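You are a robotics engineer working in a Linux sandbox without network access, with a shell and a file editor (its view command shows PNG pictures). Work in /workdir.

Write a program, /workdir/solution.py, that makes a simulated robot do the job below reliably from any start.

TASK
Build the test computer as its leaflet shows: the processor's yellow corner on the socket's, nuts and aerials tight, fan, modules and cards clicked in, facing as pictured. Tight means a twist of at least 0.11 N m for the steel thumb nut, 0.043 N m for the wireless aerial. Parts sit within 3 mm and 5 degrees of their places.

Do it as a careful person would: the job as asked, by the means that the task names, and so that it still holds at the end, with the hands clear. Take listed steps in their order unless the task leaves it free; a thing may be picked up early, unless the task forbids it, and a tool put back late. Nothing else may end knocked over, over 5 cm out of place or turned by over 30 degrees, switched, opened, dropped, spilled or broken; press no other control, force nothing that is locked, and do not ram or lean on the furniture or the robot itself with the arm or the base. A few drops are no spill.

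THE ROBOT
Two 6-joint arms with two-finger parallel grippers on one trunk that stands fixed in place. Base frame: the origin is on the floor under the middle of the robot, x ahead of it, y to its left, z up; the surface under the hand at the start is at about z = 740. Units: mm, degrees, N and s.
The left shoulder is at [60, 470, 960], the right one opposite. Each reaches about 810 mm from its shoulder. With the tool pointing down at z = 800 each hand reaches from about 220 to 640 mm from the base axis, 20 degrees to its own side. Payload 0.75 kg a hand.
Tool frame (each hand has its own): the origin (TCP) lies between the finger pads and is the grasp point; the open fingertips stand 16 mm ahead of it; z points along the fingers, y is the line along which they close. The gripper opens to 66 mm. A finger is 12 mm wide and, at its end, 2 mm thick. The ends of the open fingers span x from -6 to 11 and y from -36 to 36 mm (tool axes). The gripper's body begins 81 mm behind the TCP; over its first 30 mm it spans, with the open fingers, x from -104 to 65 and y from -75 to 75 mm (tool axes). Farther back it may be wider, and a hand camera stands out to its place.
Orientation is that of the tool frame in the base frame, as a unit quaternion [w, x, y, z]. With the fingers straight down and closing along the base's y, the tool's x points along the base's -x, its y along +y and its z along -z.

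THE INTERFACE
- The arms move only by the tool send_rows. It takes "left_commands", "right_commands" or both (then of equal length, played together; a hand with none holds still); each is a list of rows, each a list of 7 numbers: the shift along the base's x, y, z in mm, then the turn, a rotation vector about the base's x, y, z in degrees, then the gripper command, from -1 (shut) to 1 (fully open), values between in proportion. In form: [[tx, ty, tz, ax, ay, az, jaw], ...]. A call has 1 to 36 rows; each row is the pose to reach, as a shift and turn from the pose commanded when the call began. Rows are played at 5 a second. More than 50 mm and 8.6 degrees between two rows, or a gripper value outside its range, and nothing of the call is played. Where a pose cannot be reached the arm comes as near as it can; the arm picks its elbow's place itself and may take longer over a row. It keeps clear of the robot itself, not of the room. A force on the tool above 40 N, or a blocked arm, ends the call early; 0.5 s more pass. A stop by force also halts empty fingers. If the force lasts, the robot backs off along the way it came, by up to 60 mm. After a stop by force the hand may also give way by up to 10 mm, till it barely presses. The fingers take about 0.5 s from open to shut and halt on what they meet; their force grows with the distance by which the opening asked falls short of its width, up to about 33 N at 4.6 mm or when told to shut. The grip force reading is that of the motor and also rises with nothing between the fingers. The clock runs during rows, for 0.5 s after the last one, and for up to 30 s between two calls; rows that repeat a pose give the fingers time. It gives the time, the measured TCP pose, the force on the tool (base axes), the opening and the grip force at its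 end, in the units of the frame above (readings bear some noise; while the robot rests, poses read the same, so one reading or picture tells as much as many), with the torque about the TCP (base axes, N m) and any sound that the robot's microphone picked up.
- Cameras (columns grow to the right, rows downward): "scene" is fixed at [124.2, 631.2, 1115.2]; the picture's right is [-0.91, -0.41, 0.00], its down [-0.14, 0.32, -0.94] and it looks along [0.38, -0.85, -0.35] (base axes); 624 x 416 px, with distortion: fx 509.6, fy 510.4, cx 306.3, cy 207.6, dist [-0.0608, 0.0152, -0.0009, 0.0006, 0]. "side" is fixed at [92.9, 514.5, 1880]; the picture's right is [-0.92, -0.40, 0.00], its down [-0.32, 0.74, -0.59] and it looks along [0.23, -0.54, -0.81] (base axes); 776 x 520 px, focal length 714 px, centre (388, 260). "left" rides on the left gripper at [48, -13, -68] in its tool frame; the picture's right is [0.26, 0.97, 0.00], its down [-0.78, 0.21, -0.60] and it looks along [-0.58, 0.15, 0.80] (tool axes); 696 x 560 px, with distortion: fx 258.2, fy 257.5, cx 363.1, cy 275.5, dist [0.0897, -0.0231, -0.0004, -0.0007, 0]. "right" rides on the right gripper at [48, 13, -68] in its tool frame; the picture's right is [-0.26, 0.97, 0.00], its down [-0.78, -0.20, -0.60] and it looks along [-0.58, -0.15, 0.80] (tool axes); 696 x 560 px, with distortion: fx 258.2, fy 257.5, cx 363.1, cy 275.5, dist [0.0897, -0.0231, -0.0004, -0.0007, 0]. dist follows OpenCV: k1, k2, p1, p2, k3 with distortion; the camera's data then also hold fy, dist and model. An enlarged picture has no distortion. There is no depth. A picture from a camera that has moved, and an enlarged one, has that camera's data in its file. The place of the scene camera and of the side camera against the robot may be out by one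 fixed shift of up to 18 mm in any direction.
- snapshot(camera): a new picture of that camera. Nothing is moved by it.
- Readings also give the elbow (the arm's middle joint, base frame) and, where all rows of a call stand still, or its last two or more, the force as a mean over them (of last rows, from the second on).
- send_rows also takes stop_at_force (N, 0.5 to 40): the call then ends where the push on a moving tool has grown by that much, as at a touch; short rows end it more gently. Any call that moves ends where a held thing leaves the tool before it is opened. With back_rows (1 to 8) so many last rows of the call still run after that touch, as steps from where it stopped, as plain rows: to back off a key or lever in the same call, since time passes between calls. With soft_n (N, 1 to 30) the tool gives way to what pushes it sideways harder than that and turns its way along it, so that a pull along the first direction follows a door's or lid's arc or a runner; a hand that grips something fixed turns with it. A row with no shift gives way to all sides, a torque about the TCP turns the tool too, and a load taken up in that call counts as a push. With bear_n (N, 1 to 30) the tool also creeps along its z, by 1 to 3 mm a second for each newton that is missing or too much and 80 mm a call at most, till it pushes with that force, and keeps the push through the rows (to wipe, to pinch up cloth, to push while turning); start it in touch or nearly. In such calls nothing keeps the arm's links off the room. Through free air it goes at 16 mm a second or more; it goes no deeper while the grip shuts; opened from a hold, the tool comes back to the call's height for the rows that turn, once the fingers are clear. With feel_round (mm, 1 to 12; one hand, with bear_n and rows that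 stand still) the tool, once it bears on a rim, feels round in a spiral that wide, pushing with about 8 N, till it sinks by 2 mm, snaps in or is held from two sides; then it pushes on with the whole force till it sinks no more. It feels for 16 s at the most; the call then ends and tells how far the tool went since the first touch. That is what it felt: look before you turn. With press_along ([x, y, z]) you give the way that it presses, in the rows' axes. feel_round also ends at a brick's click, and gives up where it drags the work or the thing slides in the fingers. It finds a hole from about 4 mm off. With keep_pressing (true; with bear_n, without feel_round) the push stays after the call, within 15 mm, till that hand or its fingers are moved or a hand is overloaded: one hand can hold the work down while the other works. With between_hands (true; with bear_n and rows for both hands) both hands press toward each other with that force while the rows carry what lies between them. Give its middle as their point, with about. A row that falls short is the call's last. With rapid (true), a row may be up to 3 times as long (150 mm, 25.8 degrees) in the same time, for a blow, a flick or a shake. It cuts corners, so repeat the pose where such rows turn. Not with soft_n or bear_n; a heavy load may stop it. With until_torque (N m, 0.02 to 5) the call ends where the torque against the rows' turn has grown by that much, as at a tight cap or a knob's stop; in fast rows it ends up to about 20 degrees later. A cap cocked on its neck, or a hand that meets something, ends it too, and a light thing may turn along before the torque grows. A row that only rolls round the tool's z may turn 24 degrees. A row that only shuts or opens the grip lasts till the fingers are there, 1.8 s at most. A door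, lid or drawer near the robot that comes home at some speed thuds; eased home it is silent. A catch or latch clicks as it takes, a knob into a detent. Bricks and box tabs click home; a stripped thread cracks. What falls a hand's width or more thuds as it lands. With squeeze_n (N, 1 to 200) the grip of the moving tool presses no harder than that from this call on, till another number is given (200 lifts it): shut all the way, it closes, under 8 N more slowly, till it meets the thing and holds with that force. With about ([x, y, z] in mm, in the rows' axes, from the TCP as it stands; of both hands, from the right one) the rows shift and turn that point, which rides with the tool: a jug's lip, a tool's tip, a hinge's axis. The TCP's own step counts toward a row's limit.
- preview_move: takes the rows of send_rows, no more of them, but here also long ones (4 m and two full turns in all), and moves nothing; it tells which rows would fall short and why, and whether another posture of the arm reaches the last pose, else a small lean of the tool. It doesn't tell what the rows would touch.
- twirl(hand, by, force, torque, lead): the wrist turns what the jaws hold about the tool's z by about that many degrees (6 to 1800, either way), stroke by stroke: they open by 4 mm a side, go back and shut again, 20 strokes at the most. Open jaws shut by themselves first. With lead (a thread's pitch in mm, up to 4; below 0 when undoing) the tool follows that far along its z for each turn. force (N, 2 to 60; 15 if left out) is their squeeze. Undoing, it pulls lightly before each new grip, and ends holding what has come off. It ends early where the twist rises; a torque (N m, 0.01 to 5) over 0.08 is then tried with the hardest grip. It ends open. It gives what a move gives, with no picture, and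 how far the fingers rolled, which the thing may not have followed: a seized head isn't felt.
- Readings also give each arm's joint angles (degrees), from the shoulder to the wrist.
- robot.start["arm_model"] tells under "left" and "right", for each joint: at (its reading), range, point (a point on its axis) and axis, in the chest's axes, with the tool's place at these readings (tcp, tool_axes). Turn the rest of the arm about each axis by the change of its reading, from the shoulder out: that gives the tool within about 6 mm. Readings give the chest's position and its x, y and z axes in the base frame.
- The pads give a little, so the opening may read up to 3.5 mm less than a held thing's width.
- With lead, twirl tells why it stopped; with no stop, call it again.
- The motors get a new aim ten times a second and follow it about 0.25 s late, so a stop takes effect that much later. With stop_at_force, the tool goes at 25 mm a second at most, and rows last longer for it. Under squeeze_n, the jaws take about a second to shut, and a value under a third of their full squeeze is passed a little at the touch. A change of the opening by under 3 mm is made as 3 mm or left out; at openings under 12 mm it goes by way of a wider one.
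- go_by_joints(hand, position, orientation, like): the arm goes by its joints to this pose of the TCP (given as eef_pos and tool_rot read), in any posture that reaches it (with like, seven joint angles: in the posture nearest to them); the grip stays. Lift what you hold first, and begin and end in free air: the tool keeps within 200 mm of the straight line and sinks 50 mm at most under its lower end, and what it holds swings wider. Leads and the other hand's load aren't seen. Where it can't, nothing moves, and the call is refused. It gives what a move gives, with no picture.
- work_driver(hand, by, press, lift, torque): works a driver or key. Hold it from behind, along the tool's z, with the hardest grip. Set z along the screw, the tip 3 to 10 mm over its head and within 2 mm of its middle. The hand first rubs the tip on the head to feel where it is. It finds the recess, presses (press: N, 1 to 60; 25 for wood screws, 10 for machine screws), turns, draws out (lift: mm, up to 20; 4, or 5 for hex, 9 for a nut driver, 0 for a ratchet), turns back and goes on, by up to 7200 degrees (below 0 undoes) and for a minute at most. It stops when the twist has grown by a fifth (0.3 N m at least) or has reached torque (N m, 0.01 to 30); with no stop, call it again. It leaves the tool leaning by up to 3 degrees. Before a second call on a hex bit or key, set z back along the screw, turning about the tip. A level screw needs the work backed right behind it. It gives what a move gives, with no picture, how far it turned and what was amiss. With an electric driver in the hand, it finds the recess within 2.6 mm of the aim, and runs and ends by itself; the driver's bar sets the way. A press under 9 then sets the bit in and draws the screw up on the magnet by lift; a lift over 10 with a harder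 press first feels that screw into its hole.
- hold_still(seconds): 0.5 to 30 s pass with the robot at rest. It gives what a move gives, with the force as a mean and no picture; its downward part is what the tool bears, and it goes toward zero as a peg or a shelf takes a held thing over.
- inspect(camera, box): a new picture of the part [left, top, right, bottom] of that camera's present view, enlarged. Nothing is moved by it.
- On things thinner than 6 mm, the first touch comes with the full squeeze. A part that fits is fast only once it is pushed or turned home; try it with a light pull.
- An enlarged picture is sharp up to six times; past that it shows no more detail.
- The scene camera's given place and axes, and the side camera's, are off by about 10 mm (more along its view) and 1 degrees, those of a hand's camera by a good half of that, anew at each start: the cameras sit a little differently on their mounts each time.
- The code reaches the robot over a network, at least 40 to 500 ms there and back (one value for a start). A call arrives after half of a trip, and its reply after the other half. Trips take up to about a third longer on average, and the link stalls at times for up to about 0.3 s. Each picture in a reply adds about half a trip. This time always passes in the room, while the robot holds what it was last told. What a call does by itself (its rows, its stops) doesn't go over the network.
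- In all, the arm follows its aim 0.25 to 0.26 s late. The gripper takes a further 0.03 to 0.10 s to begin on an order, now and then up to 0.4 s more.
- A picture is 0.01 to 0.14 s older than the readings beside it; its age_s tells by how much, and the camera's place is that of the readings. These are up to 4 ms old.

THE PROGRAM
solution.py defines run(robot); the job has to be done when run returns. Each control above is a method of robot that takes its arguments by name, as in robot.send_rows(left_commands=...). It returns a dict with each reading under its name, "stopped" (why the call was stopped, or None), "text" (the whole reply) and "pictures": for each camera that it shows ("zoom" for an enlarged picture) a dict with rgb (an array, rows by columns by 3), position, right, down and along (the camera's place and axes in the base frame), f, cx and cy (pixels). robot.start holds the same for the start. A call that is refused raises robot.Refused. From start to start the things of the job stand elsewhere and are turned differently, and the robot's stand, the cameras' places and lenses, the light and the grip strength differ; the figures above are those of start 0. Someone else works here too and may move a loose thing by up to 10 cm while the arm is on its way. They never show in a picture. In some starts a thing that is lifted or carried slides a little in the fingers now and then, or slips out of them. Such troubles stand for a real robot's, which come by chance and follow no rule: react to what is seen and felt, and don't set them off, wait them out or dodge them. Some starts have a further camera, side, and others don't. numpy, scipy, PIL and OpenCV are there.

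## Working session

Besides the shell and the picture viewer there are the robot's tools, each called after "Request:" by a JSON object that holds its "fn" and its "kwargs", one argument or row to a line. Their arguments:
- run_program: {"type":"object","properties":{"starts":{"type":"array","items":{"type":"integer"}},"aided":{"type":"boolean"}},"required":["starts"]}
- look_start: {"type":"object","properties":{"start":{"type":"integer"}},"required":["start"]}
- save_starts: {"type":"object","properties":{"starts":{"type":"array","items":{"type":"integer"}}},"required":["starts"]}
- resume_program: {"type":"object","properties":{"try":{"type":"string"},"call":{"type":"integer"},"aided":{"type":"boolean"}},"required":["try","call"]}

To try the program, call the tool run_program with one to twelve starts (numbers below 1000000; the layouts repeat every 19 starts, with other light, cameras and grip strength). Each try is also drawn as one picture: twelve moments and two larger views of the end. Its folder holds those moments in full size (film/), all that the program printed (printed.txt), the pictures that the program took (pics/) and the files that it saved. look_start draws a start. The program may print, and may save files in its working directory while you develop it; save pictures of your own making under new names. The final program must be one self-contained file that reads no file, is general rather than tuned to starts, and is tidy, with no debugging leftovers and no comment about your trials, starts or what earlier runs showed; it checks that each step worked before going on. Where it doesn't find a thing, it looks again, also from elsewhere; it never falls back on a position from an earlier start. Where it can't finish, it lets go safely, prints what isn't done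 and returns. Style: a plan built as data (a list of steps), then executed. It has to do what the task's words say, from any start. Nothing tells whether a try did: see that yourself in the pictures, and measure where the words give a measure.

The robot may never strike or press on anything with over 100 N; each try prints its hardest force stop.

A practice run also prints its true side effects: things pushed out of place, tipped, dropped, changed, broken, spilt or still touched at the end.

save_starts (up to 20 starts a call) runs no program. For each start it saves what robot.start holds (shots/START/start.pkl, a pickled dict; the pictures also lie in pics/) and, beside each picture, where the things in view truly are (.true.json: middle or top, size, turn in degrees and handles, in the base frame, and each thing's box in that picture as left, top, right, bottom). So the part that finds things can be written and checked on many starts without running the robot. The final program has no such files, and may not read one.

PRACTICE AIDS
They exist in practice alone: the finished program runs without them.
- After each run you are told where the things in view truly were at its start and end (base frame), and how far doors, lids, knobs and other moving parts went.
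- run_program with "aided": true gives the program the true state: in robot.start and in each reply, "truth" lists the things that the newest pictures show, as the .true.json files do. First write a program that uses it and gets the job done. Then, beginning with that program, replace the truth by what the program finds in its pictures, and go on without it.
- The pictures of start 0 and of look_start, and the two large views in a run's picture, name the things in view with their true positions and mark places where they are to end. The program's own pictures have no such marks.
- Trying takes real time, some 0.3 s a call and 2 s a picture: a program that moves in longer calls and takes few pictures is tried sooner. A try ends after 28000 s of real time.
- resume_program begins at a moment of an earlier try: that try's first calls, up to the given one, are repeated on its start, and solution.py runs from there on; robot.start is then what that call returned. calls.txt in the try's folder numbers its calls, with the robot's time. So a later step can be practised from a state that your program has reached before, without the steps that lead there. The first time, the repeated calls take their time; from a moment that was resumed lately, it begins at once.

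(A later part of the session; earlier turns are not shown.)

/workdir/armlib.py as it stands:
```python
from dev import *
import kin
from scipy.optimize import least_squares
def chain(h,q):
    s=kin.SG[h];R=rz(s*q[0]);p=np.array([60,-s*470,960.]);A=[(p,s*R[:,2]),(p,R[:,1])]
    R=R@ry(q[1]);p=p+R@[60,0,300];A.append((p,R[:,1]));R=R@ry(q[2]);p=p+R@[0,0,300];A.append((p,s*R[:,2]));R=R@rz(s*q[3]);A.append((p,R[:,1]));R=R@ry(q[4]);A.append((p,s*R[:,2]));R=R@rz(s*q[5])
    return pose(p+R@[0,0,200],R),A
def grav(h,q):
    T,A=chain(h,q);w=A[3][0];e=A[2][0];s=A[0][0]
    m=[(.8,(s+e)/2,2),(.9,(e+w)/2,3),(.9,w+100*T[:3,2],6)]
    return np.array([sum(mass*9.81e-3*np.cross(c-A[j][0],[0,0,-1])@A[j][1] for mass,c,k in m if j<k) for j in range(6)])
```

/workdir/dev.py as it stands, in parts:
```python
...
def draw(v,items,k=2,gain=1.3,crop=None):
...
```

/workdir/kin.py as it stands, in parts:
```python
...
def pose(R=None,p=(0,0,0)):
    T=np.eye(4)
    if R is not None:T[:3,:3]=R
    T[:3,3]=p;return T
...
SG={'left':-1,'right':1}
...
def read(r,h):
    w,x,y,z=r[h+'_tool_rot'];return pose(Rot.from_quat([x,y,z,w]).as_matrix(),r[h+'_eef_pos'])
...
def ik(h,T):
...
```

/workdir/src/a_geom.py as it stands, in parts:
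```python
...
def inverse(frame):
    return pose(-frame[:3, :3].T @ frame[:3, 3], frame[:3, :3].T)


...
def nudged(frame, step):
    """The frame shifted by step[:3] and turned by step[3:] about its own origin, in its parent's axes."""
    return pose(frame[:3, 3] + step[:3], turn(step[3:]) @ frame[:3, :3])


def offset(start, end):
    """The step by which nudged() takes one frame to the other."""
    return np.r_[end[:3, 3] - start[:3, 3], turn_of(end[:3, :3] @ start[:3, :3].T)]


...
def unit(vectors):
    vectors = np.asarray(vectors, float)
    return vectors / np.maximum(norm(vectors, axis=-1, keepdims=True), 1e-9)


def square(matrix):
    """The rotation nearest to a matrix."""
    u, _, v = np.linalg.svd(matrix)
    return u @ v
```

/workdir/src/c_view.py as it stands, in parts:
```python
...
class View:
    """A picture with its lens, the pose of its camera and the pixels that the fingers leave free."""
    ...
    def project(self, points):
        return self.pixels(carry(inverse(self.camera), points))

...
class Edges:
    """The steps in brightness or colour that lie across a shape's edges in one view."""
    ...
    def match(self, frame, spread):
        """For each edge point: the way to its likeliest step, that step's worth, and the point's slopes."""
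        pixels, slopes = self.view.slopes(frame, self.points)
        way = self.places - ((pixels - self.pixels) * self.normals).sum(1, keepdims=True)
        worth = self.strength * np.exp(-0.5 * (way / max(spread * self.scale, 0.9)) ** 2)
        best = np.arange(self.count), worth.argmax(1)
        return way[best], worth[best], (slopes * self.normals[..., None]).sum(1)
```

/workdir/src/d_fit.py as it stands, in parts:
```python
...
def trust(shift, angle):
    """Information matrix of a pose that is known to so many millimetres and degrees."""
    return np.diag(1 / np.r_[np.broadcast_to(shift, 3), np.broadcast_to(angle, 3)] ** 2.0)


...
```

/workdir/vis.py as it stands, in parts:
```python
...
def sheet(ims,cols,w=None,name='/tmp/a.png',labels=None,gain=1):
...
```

View /workdir/start0/pics/000_side.png

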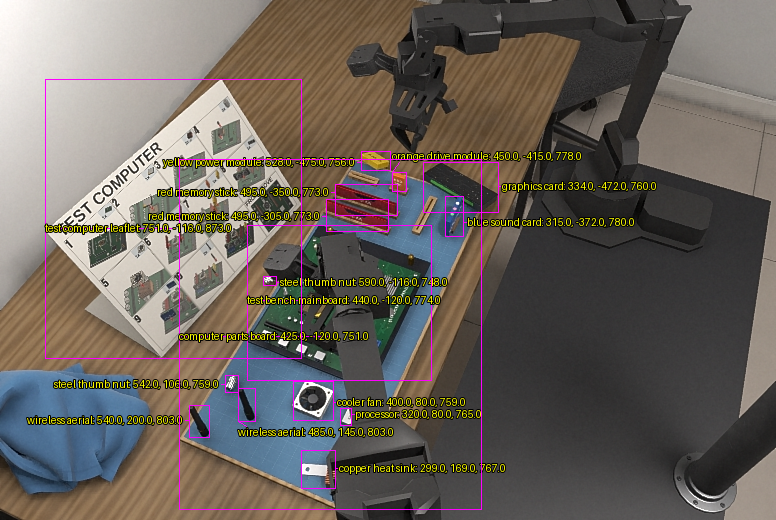

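```bash
cd /workdir; export OMP_NUM_THREADS=1; cat > /tmp/fr.py <<'E'
from armlib import *
for f in ('348','327'):
    L=pickle.load(open(f'data/fric{f}.pkl','rb'))
    print(f,len(L))
    pq=None;pm=None
    for l in L[:48]:
        h=l['h'];r=l['r'];T=kin.read(r,h);qm=min(kin.ik(h,T),key=lambda q:norm(q-l['q']))
        qj=np.delete(r[h+'_joint angles'],2)
        _,A=chain(h,qm)
        F=np.array(r[h+'_force']);M=np.array(r[h+'_torque'])
        tau=np.array([a@(np.cross((T[:3,3]-p)/1000,F)+M) for p,a in A])
        if l['k']==0: print('q',l['q'],'grav',grav(h,qm))
        else: print(l['k'],'dq',l['q']-pq,'err',l['q']-qm,'tau',tau)
        pq=l['q'];pm=qm
    break
print(L[1]['r']['text'])
E
python3 /tmp/fr.py 2>&1 || PYTHONPATH=/workdir python3 /tmp/fr.py
```

```text
348 240
q [41.29 21.7  84.19  2.17 52.92  0.87] grav [ 0.    7.72  4.09 -0.02  0.3   0.  ]
1 dq [ 0.46 -0.13  0.07 -0.66  0.35  0.05] err [ 0.02 -0.48 -0.75  0.15 -0.03 -0.09] tau [-0.5   0.03  1.34 -0.11  0.82  0.04]
2 dq [-1.19 -0.36  0.57 -2.31 -1.42 -0.22] err [-0.1  -0.84 -0.13 -0.25 -0.25  0.01] tau [ 0.31 -0.41 -1.3   0.12 -0.68  0.02]
3 dq [-0.42 -0.33  0.35 -0.31 -0.02  0.67] err [-0.29 -1.14 -0.28  0.26  0.08 -0.37] tau [-0.14  0.   -0.73 -0.01 -0.5   0.02]
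4 dq [ 2.94  0.14  0.6  -0.75  0.18  3.86] err [-0.03 -1.01 -0.02 -0.02 -0.08  0.28] tau [ 0.05 -0.8  -1.45 -0.03 -0.66 -0.02]
5 dq [ 0.02 -0.54  0.17  0.39  0.16  0.58] err [-0.07 -1.59  0.18  0.06 -0.36 -0.07] tau [ 0.15 -0.73 -2.03  0.02 -1.18 -0.02]
6 dq [-3.71 -0.05 -0.5  -1.67  2.73 -1.52] err [ 0.07 -1.59 -0.57 -0.04  0.15  0.09] tau [-0.4   0.79 -0.42 -0.13 -0.67 -0.  ]
7 dq [ 0.13 -0.34  0.48  0.01  0.02  0.35] err [ 0.13 -1.75 -0.18 -0.06 -0.02  0.4 ] tau [ 0.36  0.27 -1.94  0.1  -1.43  0.01]
8 dq [ 0.3   1.21  0.42  4.34 -2.71 -0.76] err [ 0.04 -0.48 -0.1   0.57 -0.34 -0.27] tau [ 0.27 -0.67 -0.37 -0.03  0.08 -0.06]
9 dq [-0.43 -0.59  0.5   0.51  0.53 -0.04] err [-0.17 -1.11  0.09  0.07 -0.17  0.2 ] tau [-0.39  0.22 -0.57 -0.18 -0.59 -0.03]
10 dq [ 0.94 -1.85 -0.65 -0.91  3.34 -4.12] err [ 0.22 -1.79 -0.69 -0.24  0.22 -0.1 ] tau [ 0.45  0.64 -0.39  0.2  -0.65  0.  ]
11 dq [-0.4   0.2   0.43  0.65 -0.49 -0.02] err [-0.17 -1.59 -0.26  0.19 -0.1  -0.02] tau [-0.2  -0.33 -1.9  -0.1  -1.11 -0.02]
12 dq [ 2.88  1.05 -0.65 -4.82 -0.48  5.12] err [ 0.07 -0.55 -0.62 -0.09 -0.34  0.02] tau [-0.27  0.59  1.67 -0.01  1.    0.03]
13 dq [ 0.46  0.54  0.22 -0.36  0.38 -0.4 ] err [ 0.07 -0.39 -0.4  -0.01  0.11  0.02] tau [-0.36  0.02  0.73 -0.02  0.42  0.05]
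14 dq [-0.71 -1.62  0.72  1.2  -2.17 -4.42] err [-0.05 -1.79 -0.21 -0.09 -0.09  0.18] tau [ 0.47 -0.24 -2.2   0.07 -1.37 -0.02]
15 dq [ 0.27 -0.45 -0.15 -0.69 -0.33 -0.11] err [ 0.04 -1.84 -0.37 -0.07 -0.28 -0.13] tau [-0.22  0.78 -1.03 -0.   -0.88  0.04]
16 dq [-3.17  2.16 -1.64  4.06  2.    1.03] err [-0.02 -0.27 -0.86  0.13 -0.03  0.32] tau [-0.15 -0.05  1.57 -0.06  1.02 -0.03]
17 dq [ 0.51  0.18  0.43 -0.22  0.06 -0.43] err [ 0.08 -0.27 -0.44  0.05 -0.01 -0.31] tau [ 0.11 -0.74 -0.28  0.09  0.15  0.02]
18 dq [ 3.05 -1.35 -0.93 -3.69 -2.44  3.08] err [ 0.05 -1.6  -0.85 -0.14 -0.41 -0.02] tau [0.13 1.68 0.9  0.1  0.09 0.02]
19 dq [ 0.28 -0.52 -0.17 -0.11  0.23 -0.06] err [ 0.26 -1.83 -0.86 -0.36 -0.1   0.31] tau [ 0.18  1.56  0.91  0.04  0.06 -0.03]
20 dq [-1.92  2.31  2.05  1.86  0.91 -3.1 ] err [-0.02 -0.48  0.03  0.08  0.08 -0.1 ] tau [ 0.17 -0.87 -0.61  0.02 -0.15 -0.  ]
21 dq [-0.55 -0.42 -0.3  -0.26 -0.26  0.11] err [-0.15 -0.9  -0.33 -0.08 -0.42 -0.14] tau [ 0.01 -0.31  0.08 -0.07  0.25 -0.03]
22 dq [2.09 0.22 0.56 2.63 1.15 4.29] err [-0.07 -0.76 -0.13  0.53 -0.08 -0.18] tau [ 0.11 -0.13 -0.11 -0.05 -0.15 -0.06]
23 dq [ 0.27  0.   -0.59 -0.02 -0.4  -0.51] err [ 0.15 -0.79 -0.65 -0.02 -0.23  0.02] tau [ 0.4   0.21  0.22  0.09  0.18 -0.01]
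q [ 17.27  -3.85 120.4    1.61  63.64  14.43] grav [ 0.    4.39  3.5  -0.01 -0.02 -0.  ]
1 dq [ 0.65 -0.14 -0.29  0.49 -0.53  0.33] err [ 0.13 -0.41 -0.83  0.13 -0.21  0.04] tau [ 0.08  0.39  0.92 -0.02  0.5  -0.02]
2 dq [-1.92 -1.04  0.03 -0.05 -0.29  6.28] err [-0.2  -1.11 -0.7  -0.03  0.01 -0.05] tau [ 0.07  0.69 -0.18  0.13 -0.39  0.03]
3 dq [ 0.18  0.27  0.03 -0.27 -0.15  0.62] err [-0.03 -0.75 -0.69 -0.09 -0.   -0.11] tau [-0.34  0.23  0.28 -0.15  0.14  0.01]
4 dq [-0.12  1.52  2.08 -2.62  1.65 -5.37] err [-0.1  -0.3   0.06 -0.12  0.06 -0.19] tau [ 0.15 -0.39 -0.35  0.14 -0.17  0.01]
5 dq [-0.17  0.01 -0.68 -0.01  0.66 -0.3 ] err [-0.17 -0.37 -0.68 -0.09  0.13 -0.3 ] tau [-0.18  0.37  1.42  0.02  0.51  0.05]
6 dq [ 2.35 -1.64 -1.52  3.28 -4.41 -0.32] err [ 0.14 -1.18 -0.46  0.06 -0.41  0.17] tau [-0.1   0.74  0.18 -0.12 -0.17 -0.04]
7 dq [ 0.7  -0.33  0.49  0.15  0.43  0.18] err [ 0.13 -1.07 -0.07  0.14  0.2   0.14] tau [ 0.03 -0.13 -1.37 -0.05 -0.91 -0.04]
8 dq [-2.24  1.29 -1.22 -2.9   1.7   1.21] err [-0.15 -0.13 -0.78 -0.07  0.16  0.11] tau [-0.06  0.47  1.86  0.02  0.79 -0.01]
9 dq [-0.52 -0.39  0.09 -0.16  0.41  0.15] err [ 0.04 -0.56 -0.6  -0.01 -0.02  0.18] tau [ 0.11  0.42  1.03  0.03  0.36 -0.01]
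10 dq [ 2.52  0.3   2.21 -0.8   2.06 -1.95] err [ 0.21 -0.25 -0.09 -0.16  0.08  0.18] tau [-0.03 -0.37 -0.62 -0.04 -0.33 -0.02]
11 dq [-0.59  0.65  0.06  0.38  0.04  0.16] err [-0.05 -0.17 -0.3  -0.07  0.08  0.1 ] tau [ 0.28 -0.27  0.02  0.27  0.14  0.  ]
12 dq [-2.71 -2.28  0.24  1.31 -3.79  5.45] err [-0.19 -1.15 -0.12  0.17 -0.23  0.14] tau [-0.06 -0.4  -1.81 -0.12 -0.8  -0.03]
13 dq [-0.48  0.01 -0.5   0.3  -0.31 -0.51] err [-0.22 -1.12 -0.59  0.14 -0.36 -0.11] tau [ 0.06  0.88  1.04 -0.07  0.29 -0.05]
14 dq [ 0.53 -0.05 -1.43 -0.51  2.07  0.55] err [ 0.17 -1.01 -0.9  -0.23  0.39  0.23] tau [ 0.08  1.01  0.72  0.07 -0.24  0.01]
15 dq [ 0.64  0.42  0.24  0.48  0.61 -0.67] err [ 0.09 -0.54 -0.6   0.22  0.04 -0.23] tau [ 0.08  0.24  0.62 -0.    0.11 -0.02]
16 dq [-0.35  0.14 -0.63 -0.11 -1.76 -4.88] err [-0.14 -0.35 -0.82 -0.08 -0.24 -0.31] tau [0.31 0.47 1.   0.24 0.52 0.05]
17 dq [-0.3  -0.56  0.34  0.21  0.15 -0.65] err [ 0.   -0.92 -0.44 -0.02 -0.11  0.12] tau [ 0.05  0.35  0.31 -0.05  0.1  -0.02]
18 dq [ 1.54  1.54 -0.09 -1.49 -1.59 -0.81] err [ 0.16 -0.07 -0.44 -0.29 -0.19  0.01] tau [-0.15 -0.19  0.37 -0.04  0.47  0.01]
19 dq [-0.4  -0.12 -0.05  0.54 -0.26 -0.67] err [-0.21 -0.27 -0.51  0.22 -0.35  0.06] tau [ 0.19 -0.08  0.01  0.02  0.23 -0.04]
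20 dq [ 1.98 -1.75 -0.2   2.93  4.66  2.72] err [ 0.03 -0.98 -0.65  0.33  0.43 -0.26] tau [-0.01  0.56  0.18 -0.02 -0.37 -0.01]
21 dq [-0.51 -0.16 -0.23  0.52 -0.11 -0.59] err [-0.23 -1.1  -0.54  0.3  -0.17 -0.27] tau [ 0.43  0.72  0.78  0.14 -0.07 -0.03]
22 dq [ 0.92  1.84  0.32 -5.62 -1.61 -1.38] err [ 0.15 -0.04 -0.29 -0.17 -0.17 -0.15] tau [-0.22 -0.56 -0.11 -0.04  0.3   0.05]
23 dq [ 0.18  0.16 -0.66  0.43  0.4   0.58] err [-0.08 -0.21 -0.72  0.31  0.06  0.11] tau [ 0.09  0.18  1.21  0.03  0.51 -0.02]
time_s: 4.8
left_eef_pos: [348.6, 46.1, 966.2]
left_tool_rot: [-0.005, 0.003, 1.0, 0.006]
left_force: [0.9, -1.6, -0.2]
left_mean force: [1.14, -1.45, 0.93]
left_torque: [0.12, 0.02, -0.01]
left_finger_gap: 66.0
left_finger_force: 0.1
left_joint angles: [55.7, 33.8, 0.0, 58.2, 0.2, 89.0, 55.4]
left_elbow: [181.9, 291.1, 1176.0]
right_eef_pos: [447.2, -119.5, 939.2]
right_tool_rot: [0.155, -0.338, 0.926, 0.072]
right_force: [-3.3, -4.2, -0.2]
right_mean force: [-4.63, -4.23, -0.83]
right_torque: [0.15, -0.11, -0.03]
right_finger_gap: 66.0
right_finger_force: 0.0
right_joint angles: [41.8, 22.2, 0.0, 84.9, 1.3, 53.3, 1.0]
right_elbow: [186.1, -358.0, 1214.9]
right joints allow a turn about the tool's z of: [170.0, -170.0]
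chest position: [-0.1, -0.0, 960.1]
chest axes: [[1.0, 0.0, 0.0], [0.0, 1.0, 0.0], [0.0, 0.0, 1.0]]
```

```bash
cd /workdir; export OMP_NUM_THREADS=1 PYTHONPATH=/workdir; cat vis.py truths.py; cat > /tmp/f.py <<'E'
from dev import *
D=pickle.load(open('data/fing0.pkl','rb'))
print(len(D),D[0].keys() if hasattr(D[0],'keys') else [type(x) for x in D[0]])
d=D[5]
for k,v in d.items():
    print(k,type(v),len(v) if hasattr(v,'__len__') else v)
E
python3 /tmp/f.py
```

```text
import numpy as np,cv2
def proj(c,P):
    P=np.asarray(P,float)-np.asarray(c['position'])
    x=P@np.asarray(c['right']);y=P@np.asarray(c['down']);z=P@np.asarray(c['along'])
    x=x/z;y=y/z
    if 'dist' in c:
        k1,k2,p1,p2,k3=c['dist'];r=x*x+y*y;s=1+k1*r+k2*r*r+k3*r**3
        x,y=x*s+2*p1*x*y+p2*(r+2*x*x),y*s+p1*(r+2*y*y)+2*p2*x*y
    return np.stack([x*c['f']+c['cx'],y*c.get('fy',c['f'])+c['cy']],-1)
def ortho(c,x0,x1,y0,y1,z,s):
    X,Y=np.meshgrid(np.arange(x1,x0,-1/s),np.arange(y1,y0,-1/s),indexing='ij')
    uv=proj(c,np.stack([X,Y,np.full_like(X,z)],-1)).astype(np.float32)
    return cv2.remap(c['rgb'],uv[...,0],uv[...,1],cv2.INTER_CUBIC)
def sheet(ims,cols,w=None,name='/tmp/a.png',labels=None,gain=1):
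    from PIL import Image
    if w: ims=[cv2.resize(i,(w,int(round(i.shape[0]*w/i.shape[1]))),interpolation=cv2.INTER_AREA if w<i.shape[1] else cv2.INTER_CUBIC) for i in ims]
    H=max(i.shape[0] for i in ims);W=max(i.shape[1] for i in ims);rows=-(-len(ims)//cols)
    o=np.zeros((H*rows,W*cols,3),np.uint8)
    for k,i in enumerate(ims):
        i=np.ascontiguousarray((255*(i/255.)**(1/gain)).astype(np.uint8))
        cv2.putText(i,str(labels[k] if labels else k),(3,14),0,.5,(255,0,255),1)
        o[k//cols*H:k//cols*H+i.shape[0],k%cols*W:k%cols*W+i.shape[1]]=i
    Image.fromarray(o).save(name)
import json,glob,sys
def things(s):
    out=[]
    for f in glob.glob(f'/workdir/shots/{s}/pics/*.true.json'):
        for t in json.load(open(f))['things']:
            t=dict(t); t.pop('box',None)
            if t not in out: out.append(t)
    return out
if __name__=='__main__':
    import collections
    by=collections.defaultdict(list)
    for s in range(19):
        for t in things(s): by[t['name']].append((s,t))
    for n,l in by.items():
        print('==',n,set(tuple(t['size']) for s,t in l), set(k for s,t in l for k in t))
        print('; '.join(f"{s}:{int(t['centre'][0])},{int(t['centre'][1])},{int(t['centre'][2])} y{int(t['yaw'])} t{t['tilt']}" for s,t in l))Traceback (most recent call last):
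  File "/tmp/f.py", line 1, in <module>
    from dev import *
  File "/workdir/dev.py", line 2, in <module>
    from d_fit import *
  File "/workdir/src/d_fit.py", line 1, in <module>
    from c_view import *
  File "/workdir/src/c_view.py", line 1, in <module>
    from b_shape import *
  File "/workdir/src/b_shape.py", line 1, in <module>
    from a_geom import *
  File "/workdir/src/a_geom.py", line 3, in <module>
    import cv2
ModuleNotFoundError: No module named 'cv2'
```

```bash
cd /workdir; echo $PYTHONPATH; cat > /workdir/py <<'E'
#!/bin/bash
cd /workdir; export OMP_NUM_THREADS=1 OPENBLAS_NUM_THREADS=1 PYTHONPATH=/workdir:/workdir/src:$PYTHONPATH; exec python3 "$@"
E
chmod +x py; ./py /tmp/f.py
```

```text
10 dict_keys(['h', 'r', 'pic', 'zooms'])
h <class 'str'> 5
r <class 'dict'> 25
pic <class 'dict'> 12
zooms <class 'list'> 1
```

```bash
cd /workdir; cat > /tmp/f.py <<'E'
from dev import *
D=pickle.load(open('data/fing0.pkl','rb'))
for d in D[5:]: print(d['r']['right_finger_gap'],[(z['f'],z['cx'],z['cy']) for z in d['zooms']], d['pic'].keys())
sheet([D[i]['pic']['rgb'] for i in (5,6,7,8)],2,gain=1.8)
E
./py /tmp/f.py
```

```text
66.0 [(699.8, 304.2, 334.3)] dict_keys(['position', 'right', 'down', 'along', 'f', 'cx', 'cy', 'fy', 'dist', 'model', 'age_s', 'rgb'])
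43.0 [(699.8, 304.2, 334.3)] dict_keys(['position', 'right', 'down', 'along', 'f', 'cx', 'cy', 'fy', 'dist', 'model', 'age_s', 'rgb'])
19.9 [(699.8, 304.2, 334.3)] dict_keys(['position', 'right', 'down', 'along', 'f', 'cx', 'cy', 'fy', 'dist', 'model', 'age_s', 'rgb'])
0.0 [(699.8, 304.2, 334.3)] dict_keys(['position', 'right', 'down', 'along', 'f', 'cx', 'cy', 'fy', 'dist', 'model', 'age_s', 'rgb'])
65.8 [(699.8, 304.2, 334.3)] dict_keys(['position', 'right', 'down', 'along', 'f', 'cx', 'cy', 'fy', 'dist', 'model', 'age_s', 'rgb'])
```

View /tmp/a.png

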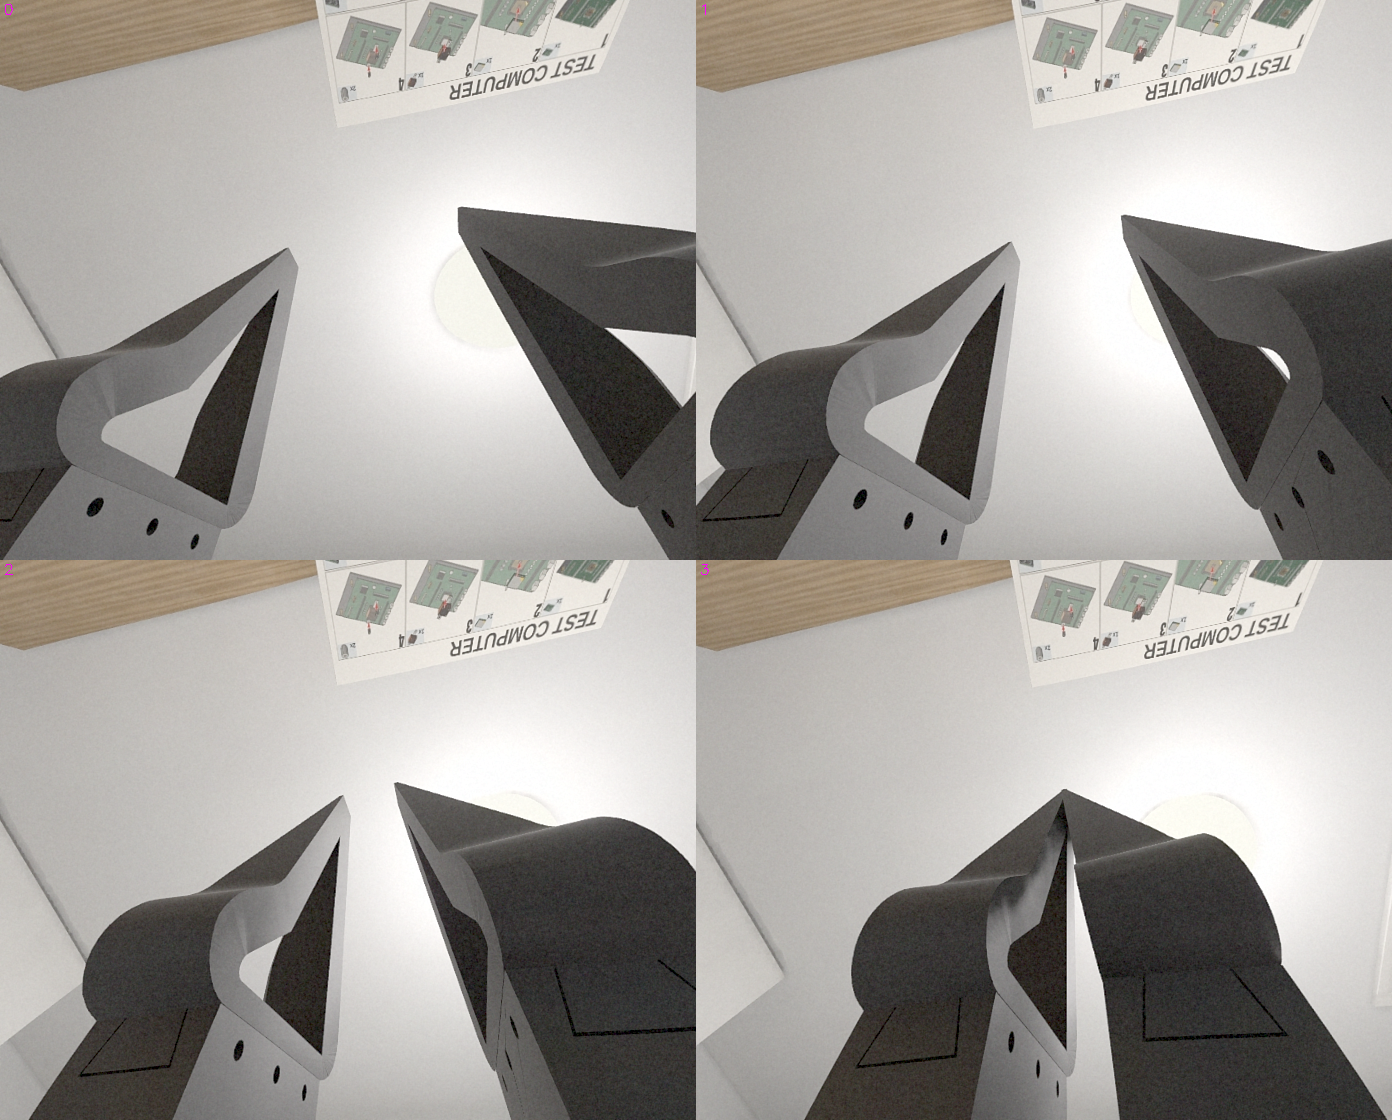

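```bash
cd /workdir; cat > fingfit.py <<'E'
from dev import *
import kin
from scipy.optimize import least_squares
def nominal(h):
    s=kin.SG[h];return pose([48,13*s,-68],square(np.array([(-.2578*s,.9662,0),(-.7749,-.2066*s,-.5974),(-.5772,-.1542*s,.8019)]).T))
D=pickle.load(open('data/fing0.pkl','rb'))
v=View(D[5]['pic'],nominal('right'))
obs={ # name: list of (gap, side, pixel)
'A':[(66,-1,(288,248)),(43,-1,(315,242)),(19.9,-1,(342,235)),(66,1,(459,207)),(43,1,(427,215)),(19.9,1,(396,223))],
'C':[(66,-1,(298,268)),(43,-1,(323,263)),(19.9,-1,(350,257)),(66,1,(459,233)),(43,1,(428,239))],
'D':[(66,-1,(250,505)),(43,-1,(286,500)),(19.9,-1,(334,497)),(66,1,(618,490)),(43,1,(548,496))],
'P':[(66,-1,(278,290)),(43,-1,(308,284)),(19.9,-1,(339,278)),(66,1,(481,246)),(43,1,(445,255))],
'Q':[(66,-1,(227,504)),(43,-1,(273,498)),(19.9,-1,(322,494)),(66,1,(623,478)),(43,1,(550,483))],
'B':[(66,-1,(170,338)),(43,-1,(215,330)),(19.9,-1,(272,320))],
'E':[(66,-1,(100,352)),(43,-1,(140,342)),(19.9,-1,(195,332)),(0,-1,(245,325))],
'K':[(66,-1,(190,387)),(43,-1,(238,378)),(19.9,-1,(290,371)),(66,1,(606,328)),(43,1,(524,338))],
'H1':[(66,-1,(95,507)),(43,-1,(164,498)),(19.9,-1,(238,490)),(43,1,(630,461))],
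'H2':[(66,-1,(153,527)),(43,-1,(212,521)),(19.9,-1,(276,514)),(43,1,(602,497))],
'H3':[(66,-1,(195,541)),(43,-1,(248,537)),(19.9,-1,(304,532)),(43,1,(583,521))],
}
names=list(obs)
def res(x):
    v.camera=nudged(nominal('right'),x[:6]);r=[x[:6]/[4,4,4,.6,.6,.6]]
    for i,n in enumerate(names):
        p=x[6+3*i:9+3*i]
        for g,s,u in obs[n]: r.append(v.project(np.array([p[0],s*(p[1]+g/2),p[2]]))-u)
    return np.concatenate(r)
if __name__=='__main__':
    o=least_squares(res,np.r_[np.zeros(6),np.tile([0,0,0],len(names))],loss='soft_l1')
    print(o.x[:6],np.abs(o.fun).mean())
    for i,n in enumerate(names):print(n,o.x[6+3*i:9+3*i])
E
./py fingfit.py
```

```text
[-0.   -2.21 -0.    0.69  0.    0.05] 0.9653953670788938
A [ 3.52  0.74 23.03]
C [-5.23 -0.19 20.29]
D [-33.12   9.24 -47.24]
P [-2.38  2.3   3.77]
Q [-20.51   6.97 -49.59]
B [ 15.07   7.91 -30.91]
E [ 15.88  23.89 -31.33]
K [  4.99   6.94 -36.49]
H1 [  7.87   8.01 -55.84]
H2 [ -3.93   7.8  -55.97]
H3 [-15.48   7.56 -56.03]
```

```bash
cd /workdir; cat > fingfit2.py <<'E'
from fingfit import *
V={'A':(3.5,.3,22.5),'C':(-5.2,0,20.5),'D':(-33,9,-47),'P':(-2.4,2.3,3.8),'Q':(-20.5,7,-49.6),'B':(15,7.9,-30.9),'E':(15.9,23.9,-31.3),'K':(5,6.9,-36.5)}
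def seg(a,b,t0=.05,t1=.95): a,b=np.array(V[a]),np.array(V[b]);return [a+(b-a)*t0,a+(b-a)*t1]
L=np.array([seg('C','D',.02,.95),seg('A','E',.03,.9),seg('P','Q'),seg('P','K',.08,.7),seg('A','B',.15,.85),seg('A','C',.2,.8)])
class Lines:
    spacing=2
    def __init__(s,L,gap):
        s.P=[];s.A=[];s.I=[];s.T=[];s.S=[]
        for side in (-1,1):
            for i,(a,b) in enumerate(L):
                n=max(4,int(norm(b-a)/2))
                for t in np.linspace(0,1,n):
                    p=a+(b-a)*t;s.P.append([p[0],side*(p[1]+gap/2),p[2]]);s.A.append(unit(b-a)*[1,side,1]);s.I.append(i);s.T.append(t);s.S.append(side)
        s.P,s.A,s.I,s.T,s.S=map(np.array,(s.P,s.A,s.I,s.T,s.S))
    def outline(s,eye): return s.P,s.A,np.ones(len(s.P),bool)
groups=[]
for f in ('fing0','fing9'):
    D=pickle.load(open(f'data/{f}.pkl','rb'))
    for h,ds in (('left',D[:5]),('right',D[5:])):
        groups.append((h,[(View(d['pic'],nominal(h)),d['r'][h+'_finger_gap']) for d in ds[:2]+ds[4:]]))
for s in range(19):
    st=pickle.load(open(f'shots/{s}/start.pkl','rb'))
    for h in ('left','right'): groups.append((h,[(View(st['pictures'][h],nominal(h)),st[h+'_finger_gap'])]))
def gfit(h,vs,L,X0=None):
    best=None
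    rng=np.random.default_rng(0)
    for k in range(12 if X0 is None else 1):
        X=pose(rng.normal(size=3)*3*(k>0)) if X0 is None else X0
        v,g=vs[0]
        X,sup,inf=fit(Lines(L,g),X,[v],(3,2,1.2,.7,.4,.2) if X0 is None else (.4,.2),(np.eye(4),trust(5,1.5)))
        if best is None or sup>best[1]:best=(X,sup,inf)
    return best
if __name__=='__main__':
    Xs=[gfit(h,vs,L)[0] for h,vs in groups]
    L0=L.copy()
    for sp in (.8,.6,.4,.3,.2,.2,.15,.15):
        n=L.size;H=np.eye(n)*.3;g=.3*(L0-L).ravel()*0;keep=[];st=[]
        for gi,(h,vs) in enumerate(groups):
            X=Xs[gi];A=np.zeros((n,n));b=np.zeros(n);C=trust(4,.7)*.1;c=C@offset(X,np.eye(4));B=np.zeros((6,n))
            for v,gap in vs:
                sh=Lines(L,gap);e=Edges(v,sh,X,sp*2.5);i0=cKDTree(sh.P).query(e.points)[1]
                way,w,J6=e.match(X,sp);w=w*e.weights/(1+(way/max(.6,.4*sp*e.scale))**2)
                J=np.zeros((e.count,n));d=(J6[:,:3]@X[:3,:3])*np.c_[np.ones(e.count),sh.S[i0],np.ones(e.count)]
                for k,i in enumerate(i0):
                    J[k,sh.I[i]*6:sh.I[i]*6+3]=d[k]*(1-sh.T[i]);J[k,sh.I[i]*6+3:sh.I[i]*6+6]=d[k]*sh.T[i]
                A+=J.T@(J*w[:,None]);b+=J.T@(w*way);C=C+J6.T@(J6*w[:,None]);B+=J6.T@(J*w[:,None]);c=c+J6.T@(w*way)
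                st.append((w.mean(),np.sqrt((w*way**2).sum()/w.sum())))
            C=np.linalg.inv(C);H+=A-B.T@C@B;g+=b-B.T@C@c;keep.append((C,B,c))
        d=np.linalg.solve(H,g);L=L+d.reshape(L.shape)
        Xs=[nudged(X,C@(c-B@d)) for X,(C,B,c) in zip(Xs,keep)]
        print(np.mean(st,0))
    print(L.reshape(-1,6))
    O=np.array([offset(nominal(h),inverse(X)@nominal(h)) for X,(h,_) in zip(Xs,groups)])
    for o,(h,_) in zip(O,groups): print(h[0],o)
    print(O[::2].mean(0),O[1::2].mean(0),O.std(0))
    pickle.dump((L,Xs),open('data/finglines.pkl','wb'))
    sheet([draw(groups[i][1][0][0],[(Lines(L,66),Xs[i])],gain=1.8) for i in (1,2,10,11)],2,w=800)
E
./py fingfit2.py
```

```text
[0.39 0.57]
[0.41 0.4 ]
[0.42 0.3 ]
[0.44 0.26]
[0.46 0.25]
[0.47 0.24]
[0.48 0.23]
[0.48 0.23]
[[ -4.85   0.07  18.8  -28.12   6.54 -45.22]
 [  5.25   1.53  21.41  14.67  22.24 -25.51]
 [ -1.39   1.98   0.42 -18.78   6.84 -47.17]
 [ -0.52   2.24   0.8    4.39   4.77 -24.18]
 [  6.56   0.84  14.68  13.68   5.03 -23.05]
 [  1.99  -0.12  20.21  -3.41  -0.15  20.13]]
l [-1.79  0.28  4.05 -0.6   0.14  0.55]
r [ 1.35 -2.38 -1.79  0.58  0.09 -0.23]
l [ 4.79  2.92  1.92 -0.11 -0.11  0.09]
r [-5.22  1.25  2.    0.79  0.19  1.68]
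l [-1.83  0.18  4.04 -0.56  0.12  0.48]
r [ 1.39 -2.41 -2.    0.57  0.1  -0.25]
l [-4.44 -0.79  7.33 -0.09  0.4  -0.66]
r [-5.    2.88  5.19 -0.55 -0.34  0.22]
l [-2.5  -3.22  5.33 -0.85 -0.06 -1.64]
r [-5.13 -1.4   9.18  0.32  0.75 -0.12]
l [-0.67  4.48 -3.37  1.2  -0.22  1.72]
r [ 9.01 -1.98  0.94 -0.93  0.92 -0.62]
l [ 0.83 -2.9   0.6  -0.9  -0.04 -2.29]
r [-3.71 -5.54  3.85 -0.2  -0.13 -1.14]
l [ 2.06 -1.58 -5.41 -0.84 -0.33 -1.63]
r [-4.58 -0.55 -0.28  0.31  0.36  0.02]
l [-6.    1.49  4.06 -0.67  0.5   0.1 ]
r [-3.19  0.24  2.39 -0.33  0.03 -0.11]
l [ 0.95 -2.02 -4.41 -0.47  0.05  0.24]
r [-3.33  0.   -0.5  -0.29 -0.16 -0.37]
l [ 3.57  7.13  0.74  0.88 -0.22  2.72]
r [ 1.41 -5.29 -2.23 -2.48  0.14 -3.85]
l [ 4.77  2.84  1.81 -0.11 -0.1   0.05]
r [-4.85  0.82  1.78  0.62  0.01  1.46]
l [-4.58  0.86 -0.09  1.09  0.19  1.83]
r [-4.11 -0.81 -3.7  -0.54 -0.15 -1.39]
l [ 0.29  4.04  0.92  0.18 -1.48  2.19]
r [-1.48  1.64 -0.12  0.1  -0.44 -0.72]
l [-6.04 -6.26  2.75 -0.35  0.3  -1.24]
r [ 2.66 -3.62 -6.5  -0.33 -0.08  0.23]
l [-3.96  2.54  1.42 -0.23  0.18 -0.26]
r [-5.29 -1.1   0.42  0.03 -0.49  0.31]
l [ 1.65  6.61  1.72  0.74 -0.02  2.72]
r [ 6.57 -5.6  -5.46 -2.56  0.23 -4.73]
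l [-4.99  2.45 -4.93 -0.09  0.21  1.05]
r [-2.87 -0.21 -3.52 -0.12 -1.11 -1.85]
l [-6.25  1.43  0.66 -0.76  0.56 -0.34]
r [ -3.03  -4.01 -10.17  -0.43   0.18  -1.04]
l [ 2.78  3.88  0.32  0.44 -0.05  1.76]
r [-1.86  0.32  2.71 -0.29  0.24 -1.18]
l [ 0.96 -3.44 -3.96  0.4   0.49 -0.58]
r [-3.09 -4.51 -0.89 -1.33 -0.53 -1.59]
[-0.97  1.    0.74 -0.08  0.02  0.33] [-1.63 -1.54 -0.41 -0.34 -0.01 -0.73] [3.73 3.19 3.82 0.78 0.42 1.52]
```

View /tmp/a.png

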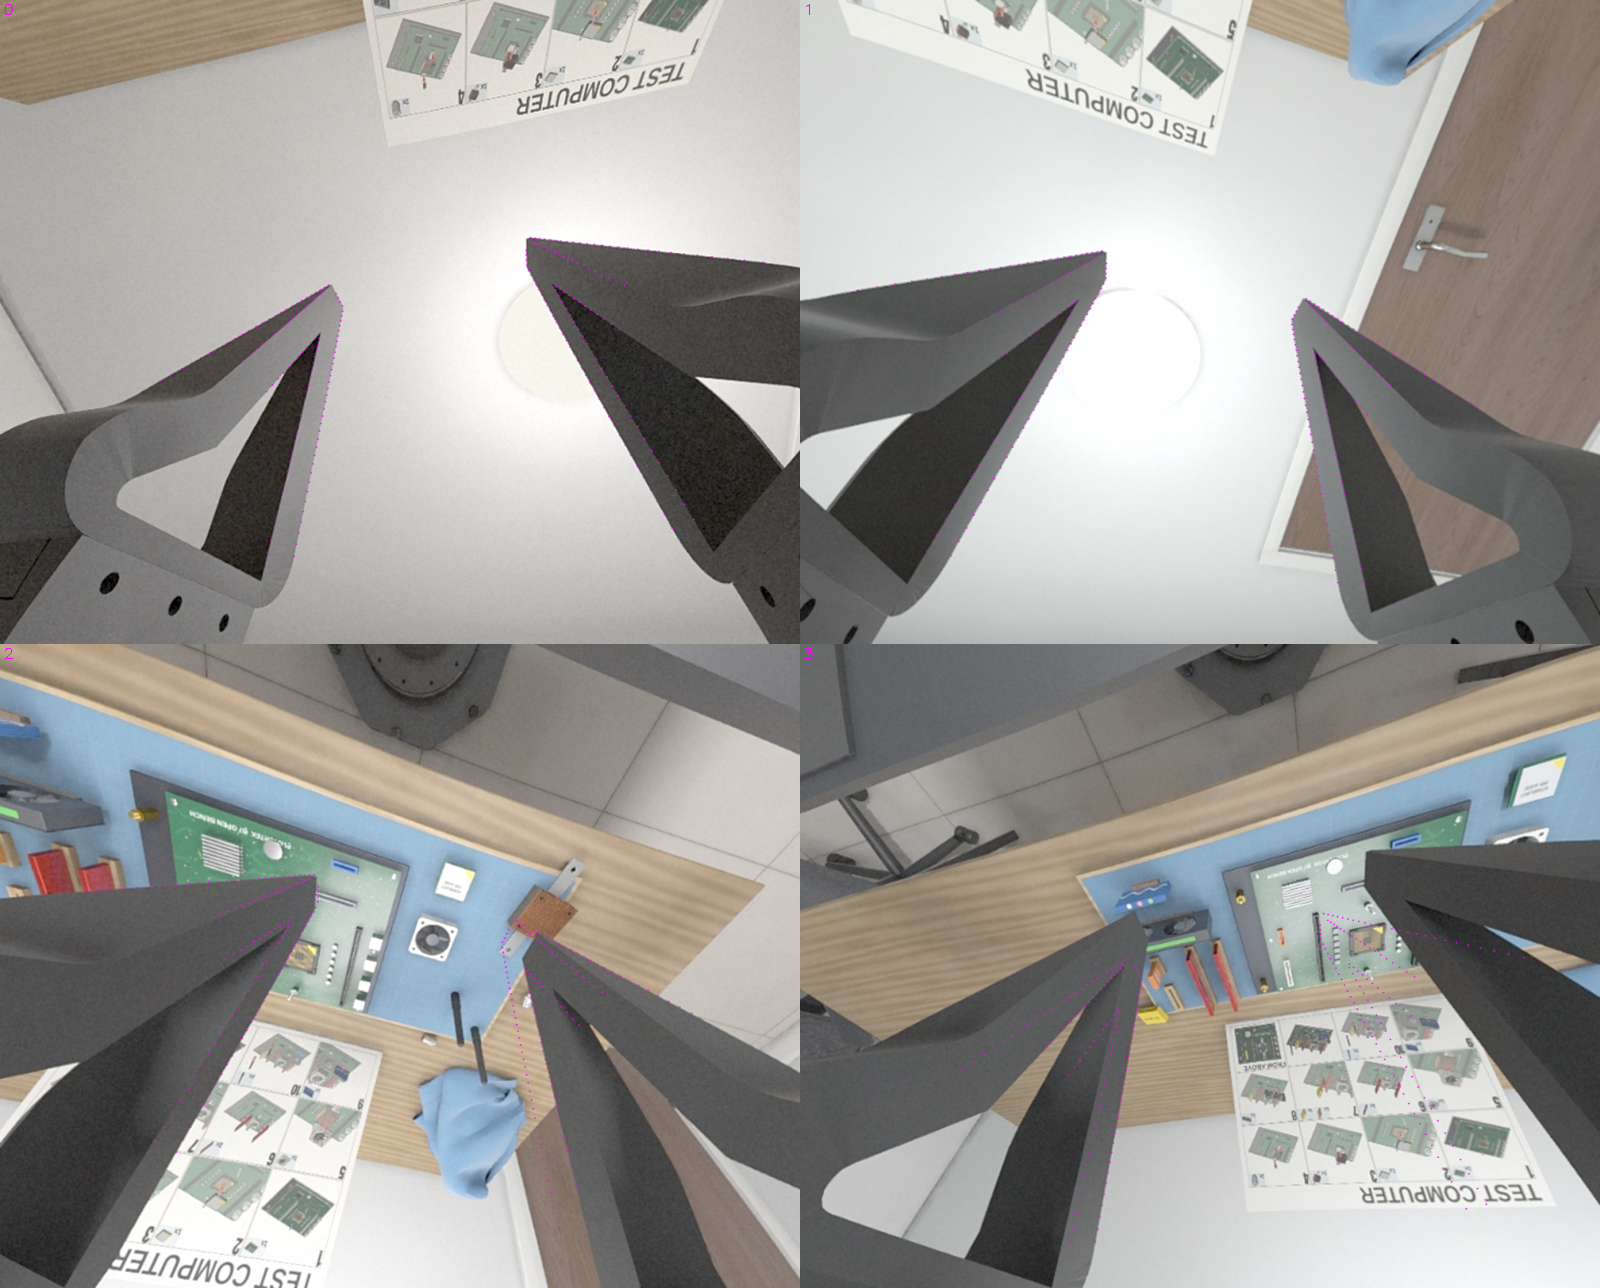

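```bash
cd /workdir; python3 - <<'E'
s=open('fingfit2.py').read()
old=s[s.index('def gfit'):s.index("if __name__")]
new='''def strokes(v,r):
    g=np.log(v.smooth+12);gx=cv2.Sobel(g,-1,1,0)/8;gy=cv2.Sobel(g,-1,0,1)/8;out=[]
    for k in range(8):
        a=k*np.pi/8;al=np.sqrt(((gx*np.cos(a)+gy*np.sin(a))**2).mean(2));ac=np.sqrt(((gy*np.cos(a)-gx*np.sin(a))**2).mean(2))
        m=np.maximum(al-1.5*ac-.005,0);m=(m/(m+.03)).astype(np.float32)
        out.append(cv2.GaussianBlur(cv2.dilate(m,np.ones((2*r+1,2*r+1))),(0,0),r*.7))
    return np.stack(out)
def gfit(h,vs,L,X0=None):
    v,g=vs[0];sh=Lines(L,g);S=strokes(v,4);a=np.arange(-15,15.1,1.5);G=np.stack(np.meshgrid(a,a,a),-1).reshape(-1,3)
    P=sh.P[::2];t=v.project(P+sh.A[::2])-v.project(P);k=np.round(np.arctan2(t[:,0],-t[:,1])/np.pi*8).astype(int)%8
    u=np.round(v.project(P+G[:,None])).astype(int);ok=((u>=0)&(u<v.size)).all(-1);u=u*ok[...,None]
    sc=(S[k,u[...,1],u[...,0]]*ok).sum(1)/(ok.sum(1)+10);best=None
    for i in np.argsort(-sc)[:5]:
        X,sup,inf=fit(sh,pose(G[i]),[v],(1.2,.7,.4,.2),(np.eye(4),trust(7,1)))
        if best is None or sup>best[1]:best=(X,sup,inf)
    print(round(best[1],2),end=' ')
    return best
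L=pickle.load(open('data/finglines.pkl','rb'))[0]
'''
open('fingfit2.py','w').write(s.replace(old,new))
E
./py fingfit2.py > /dev/null; ./py fingfit2.py
```

```text
0.72 0.79 0.8 0.78 0.56 0.74 0.68 0.61 0.58 0.63 0.65 0.65 0.59 0.67 0.64 0.71 0.62 0.64 0.62 0.63 0.58 0.7 0.66 0.64 0.62 0.68 0.6 0.66 0.58 0.72 0.64 0.59 0.6 0.65 0.6 0.66 0.65 0.62 0.56 0.68 0.6 0.64 [0.65 0.24]
[0.63 0.21]
[0.61 0.18]
[0.6  0.17]
[0.6  0.17]
[0.6  0.17]
[0.6  0.17]
[0.6  0.17]
[[ -0.78  -0.29  17.27 -23.92   6.15 -46.61]
 [  7.16  -0.31  21.02  16.49  20.21 -25.55]
 [  2.48   1.7   -1.   -14.72   6.48 -48.56]
 [  1.33   1.74   1.1    6.24   4.23 -23.91]
 [  8.47   0.23  14.95  15.59   4.46 -22.86]
 [  2.12  -0.22  15.19  -3.26   0.2   15.66]]
l [ 1.01  0.29 -0.75 -0.6   0.15  0.56]
r [ 4.13 -2.38 -6.62  0.58  0.13 -0.23]
l [ 7.6   2.93 -2.87 -0.1  -0.09  0.09]
r [-3.88 -4.46  4.4  -0.01 -0.12  0.07]
l [ 1.02  0.26 -0.81 -0.52  0.12  0.51]
r [ 4.17 -2.4  -6.87  0.57  0.15 -0.24]
l [-11.59  -0.74   3.62  -0.08   0.34  -0.69]
r [-2.18  2.86  0.33 -0.55 -0.32  0.21]
l [-1.02  2.5   6.96 -0.07 -0.32  0.11]
r [-2.3  -1.44  4.34  0.3   0.76 -0.14]
l [-2.86 -1.17  4.97  0.32 -0.23 -0.3 ]
r [ -6.26 -11.55   1.88  -0.35   0.47   0.11]
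l [ 2.18  2.87  2.2  -0.11 -0.26 -0.52]
r [-10.67  -0.34   6.39   0.06   0.    -0.7 ]
l [ 3.29  4.31 -3.09 -0.09 -0.59  0.18]
r [-1.78 -0.51 -5.09  0.33  0.37  0.03]
l [-3.13  1.59 -0.79 -0.62  0.47  0.14]
r [ 0.46  7.95  1.36 -0.43  0.   -0.13]
l [ 3.78 -2.04 -9.21 -0.48  0.05  0.24]
r [-0.48 -0.02 -5.32 -0.29 -0.17 -0.38]
l [ 1.27  0.11  8.01 -0.29 -0.23 -0.  ]
r [ 0.45  5.93  0.32 -0.9   0.03 -0.06]
l [ 7.58  2.87 -3.04 -0.09 -0.08  0.06]
r [-3.87 -4.44  4.15 -0.01 -0.11  0.07]
l [-6.99 -4.06  9.35  0.31  0.18  0.03]
r [-6.39  3.88  5.95  0.15 -0.24  0.27]
l [-4.6   6.13  6.62  0.   -0.53 -0.1 ]
r [ 1.33  1.61 -4.95  0.09 -0.42 -0.73]
l [-4.24 -1.39  3.45  0.31  0.11  0.03]
r [ 7.4  -4.25  0.45 -0.41 -0.04  0.04]
l [-1.52  3.61 -2.46  0.01  0.26  0.04]
r [-2.5  -1.07 -4.46  0.05 -0.45  0.32]
l [-0.63 -0.17  9.27 -0.46 -0.    0.14]
r [ 5.14  6.76 -2.79 -0.69  0.18 -0.31]
l [-6.55  4.89  1.28 -0.86 -0.1   0.12]
r [-7.32 -3.58  3.08 -0.07 -0.22 -0.04]
l [-3.42  1.47 -4.17 -0.74  0.57 -0.33]
r [-4.87  0.66 -1.3   0.18  0.16  0.4 ]
l [  7.27  -2.12 -10.81  -0.5    0.03  -0.06]
r [ 2.26  5.36 -8.09  0.38  0.39  0.22]
l [ 3.74 -3.47 -8.81  0.4   0.52 -0.61]
r [-5.08  0.9   7.48 -0.52 -0.59  0.28]
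[-0.37  0.89  0.42 -0.2   0.02 -0.02] [-1.53 -0.02 -0.26 -0.07 -0.   -0.04] [4.75 3.72 5.31 0.39 0.32 0.31]
```

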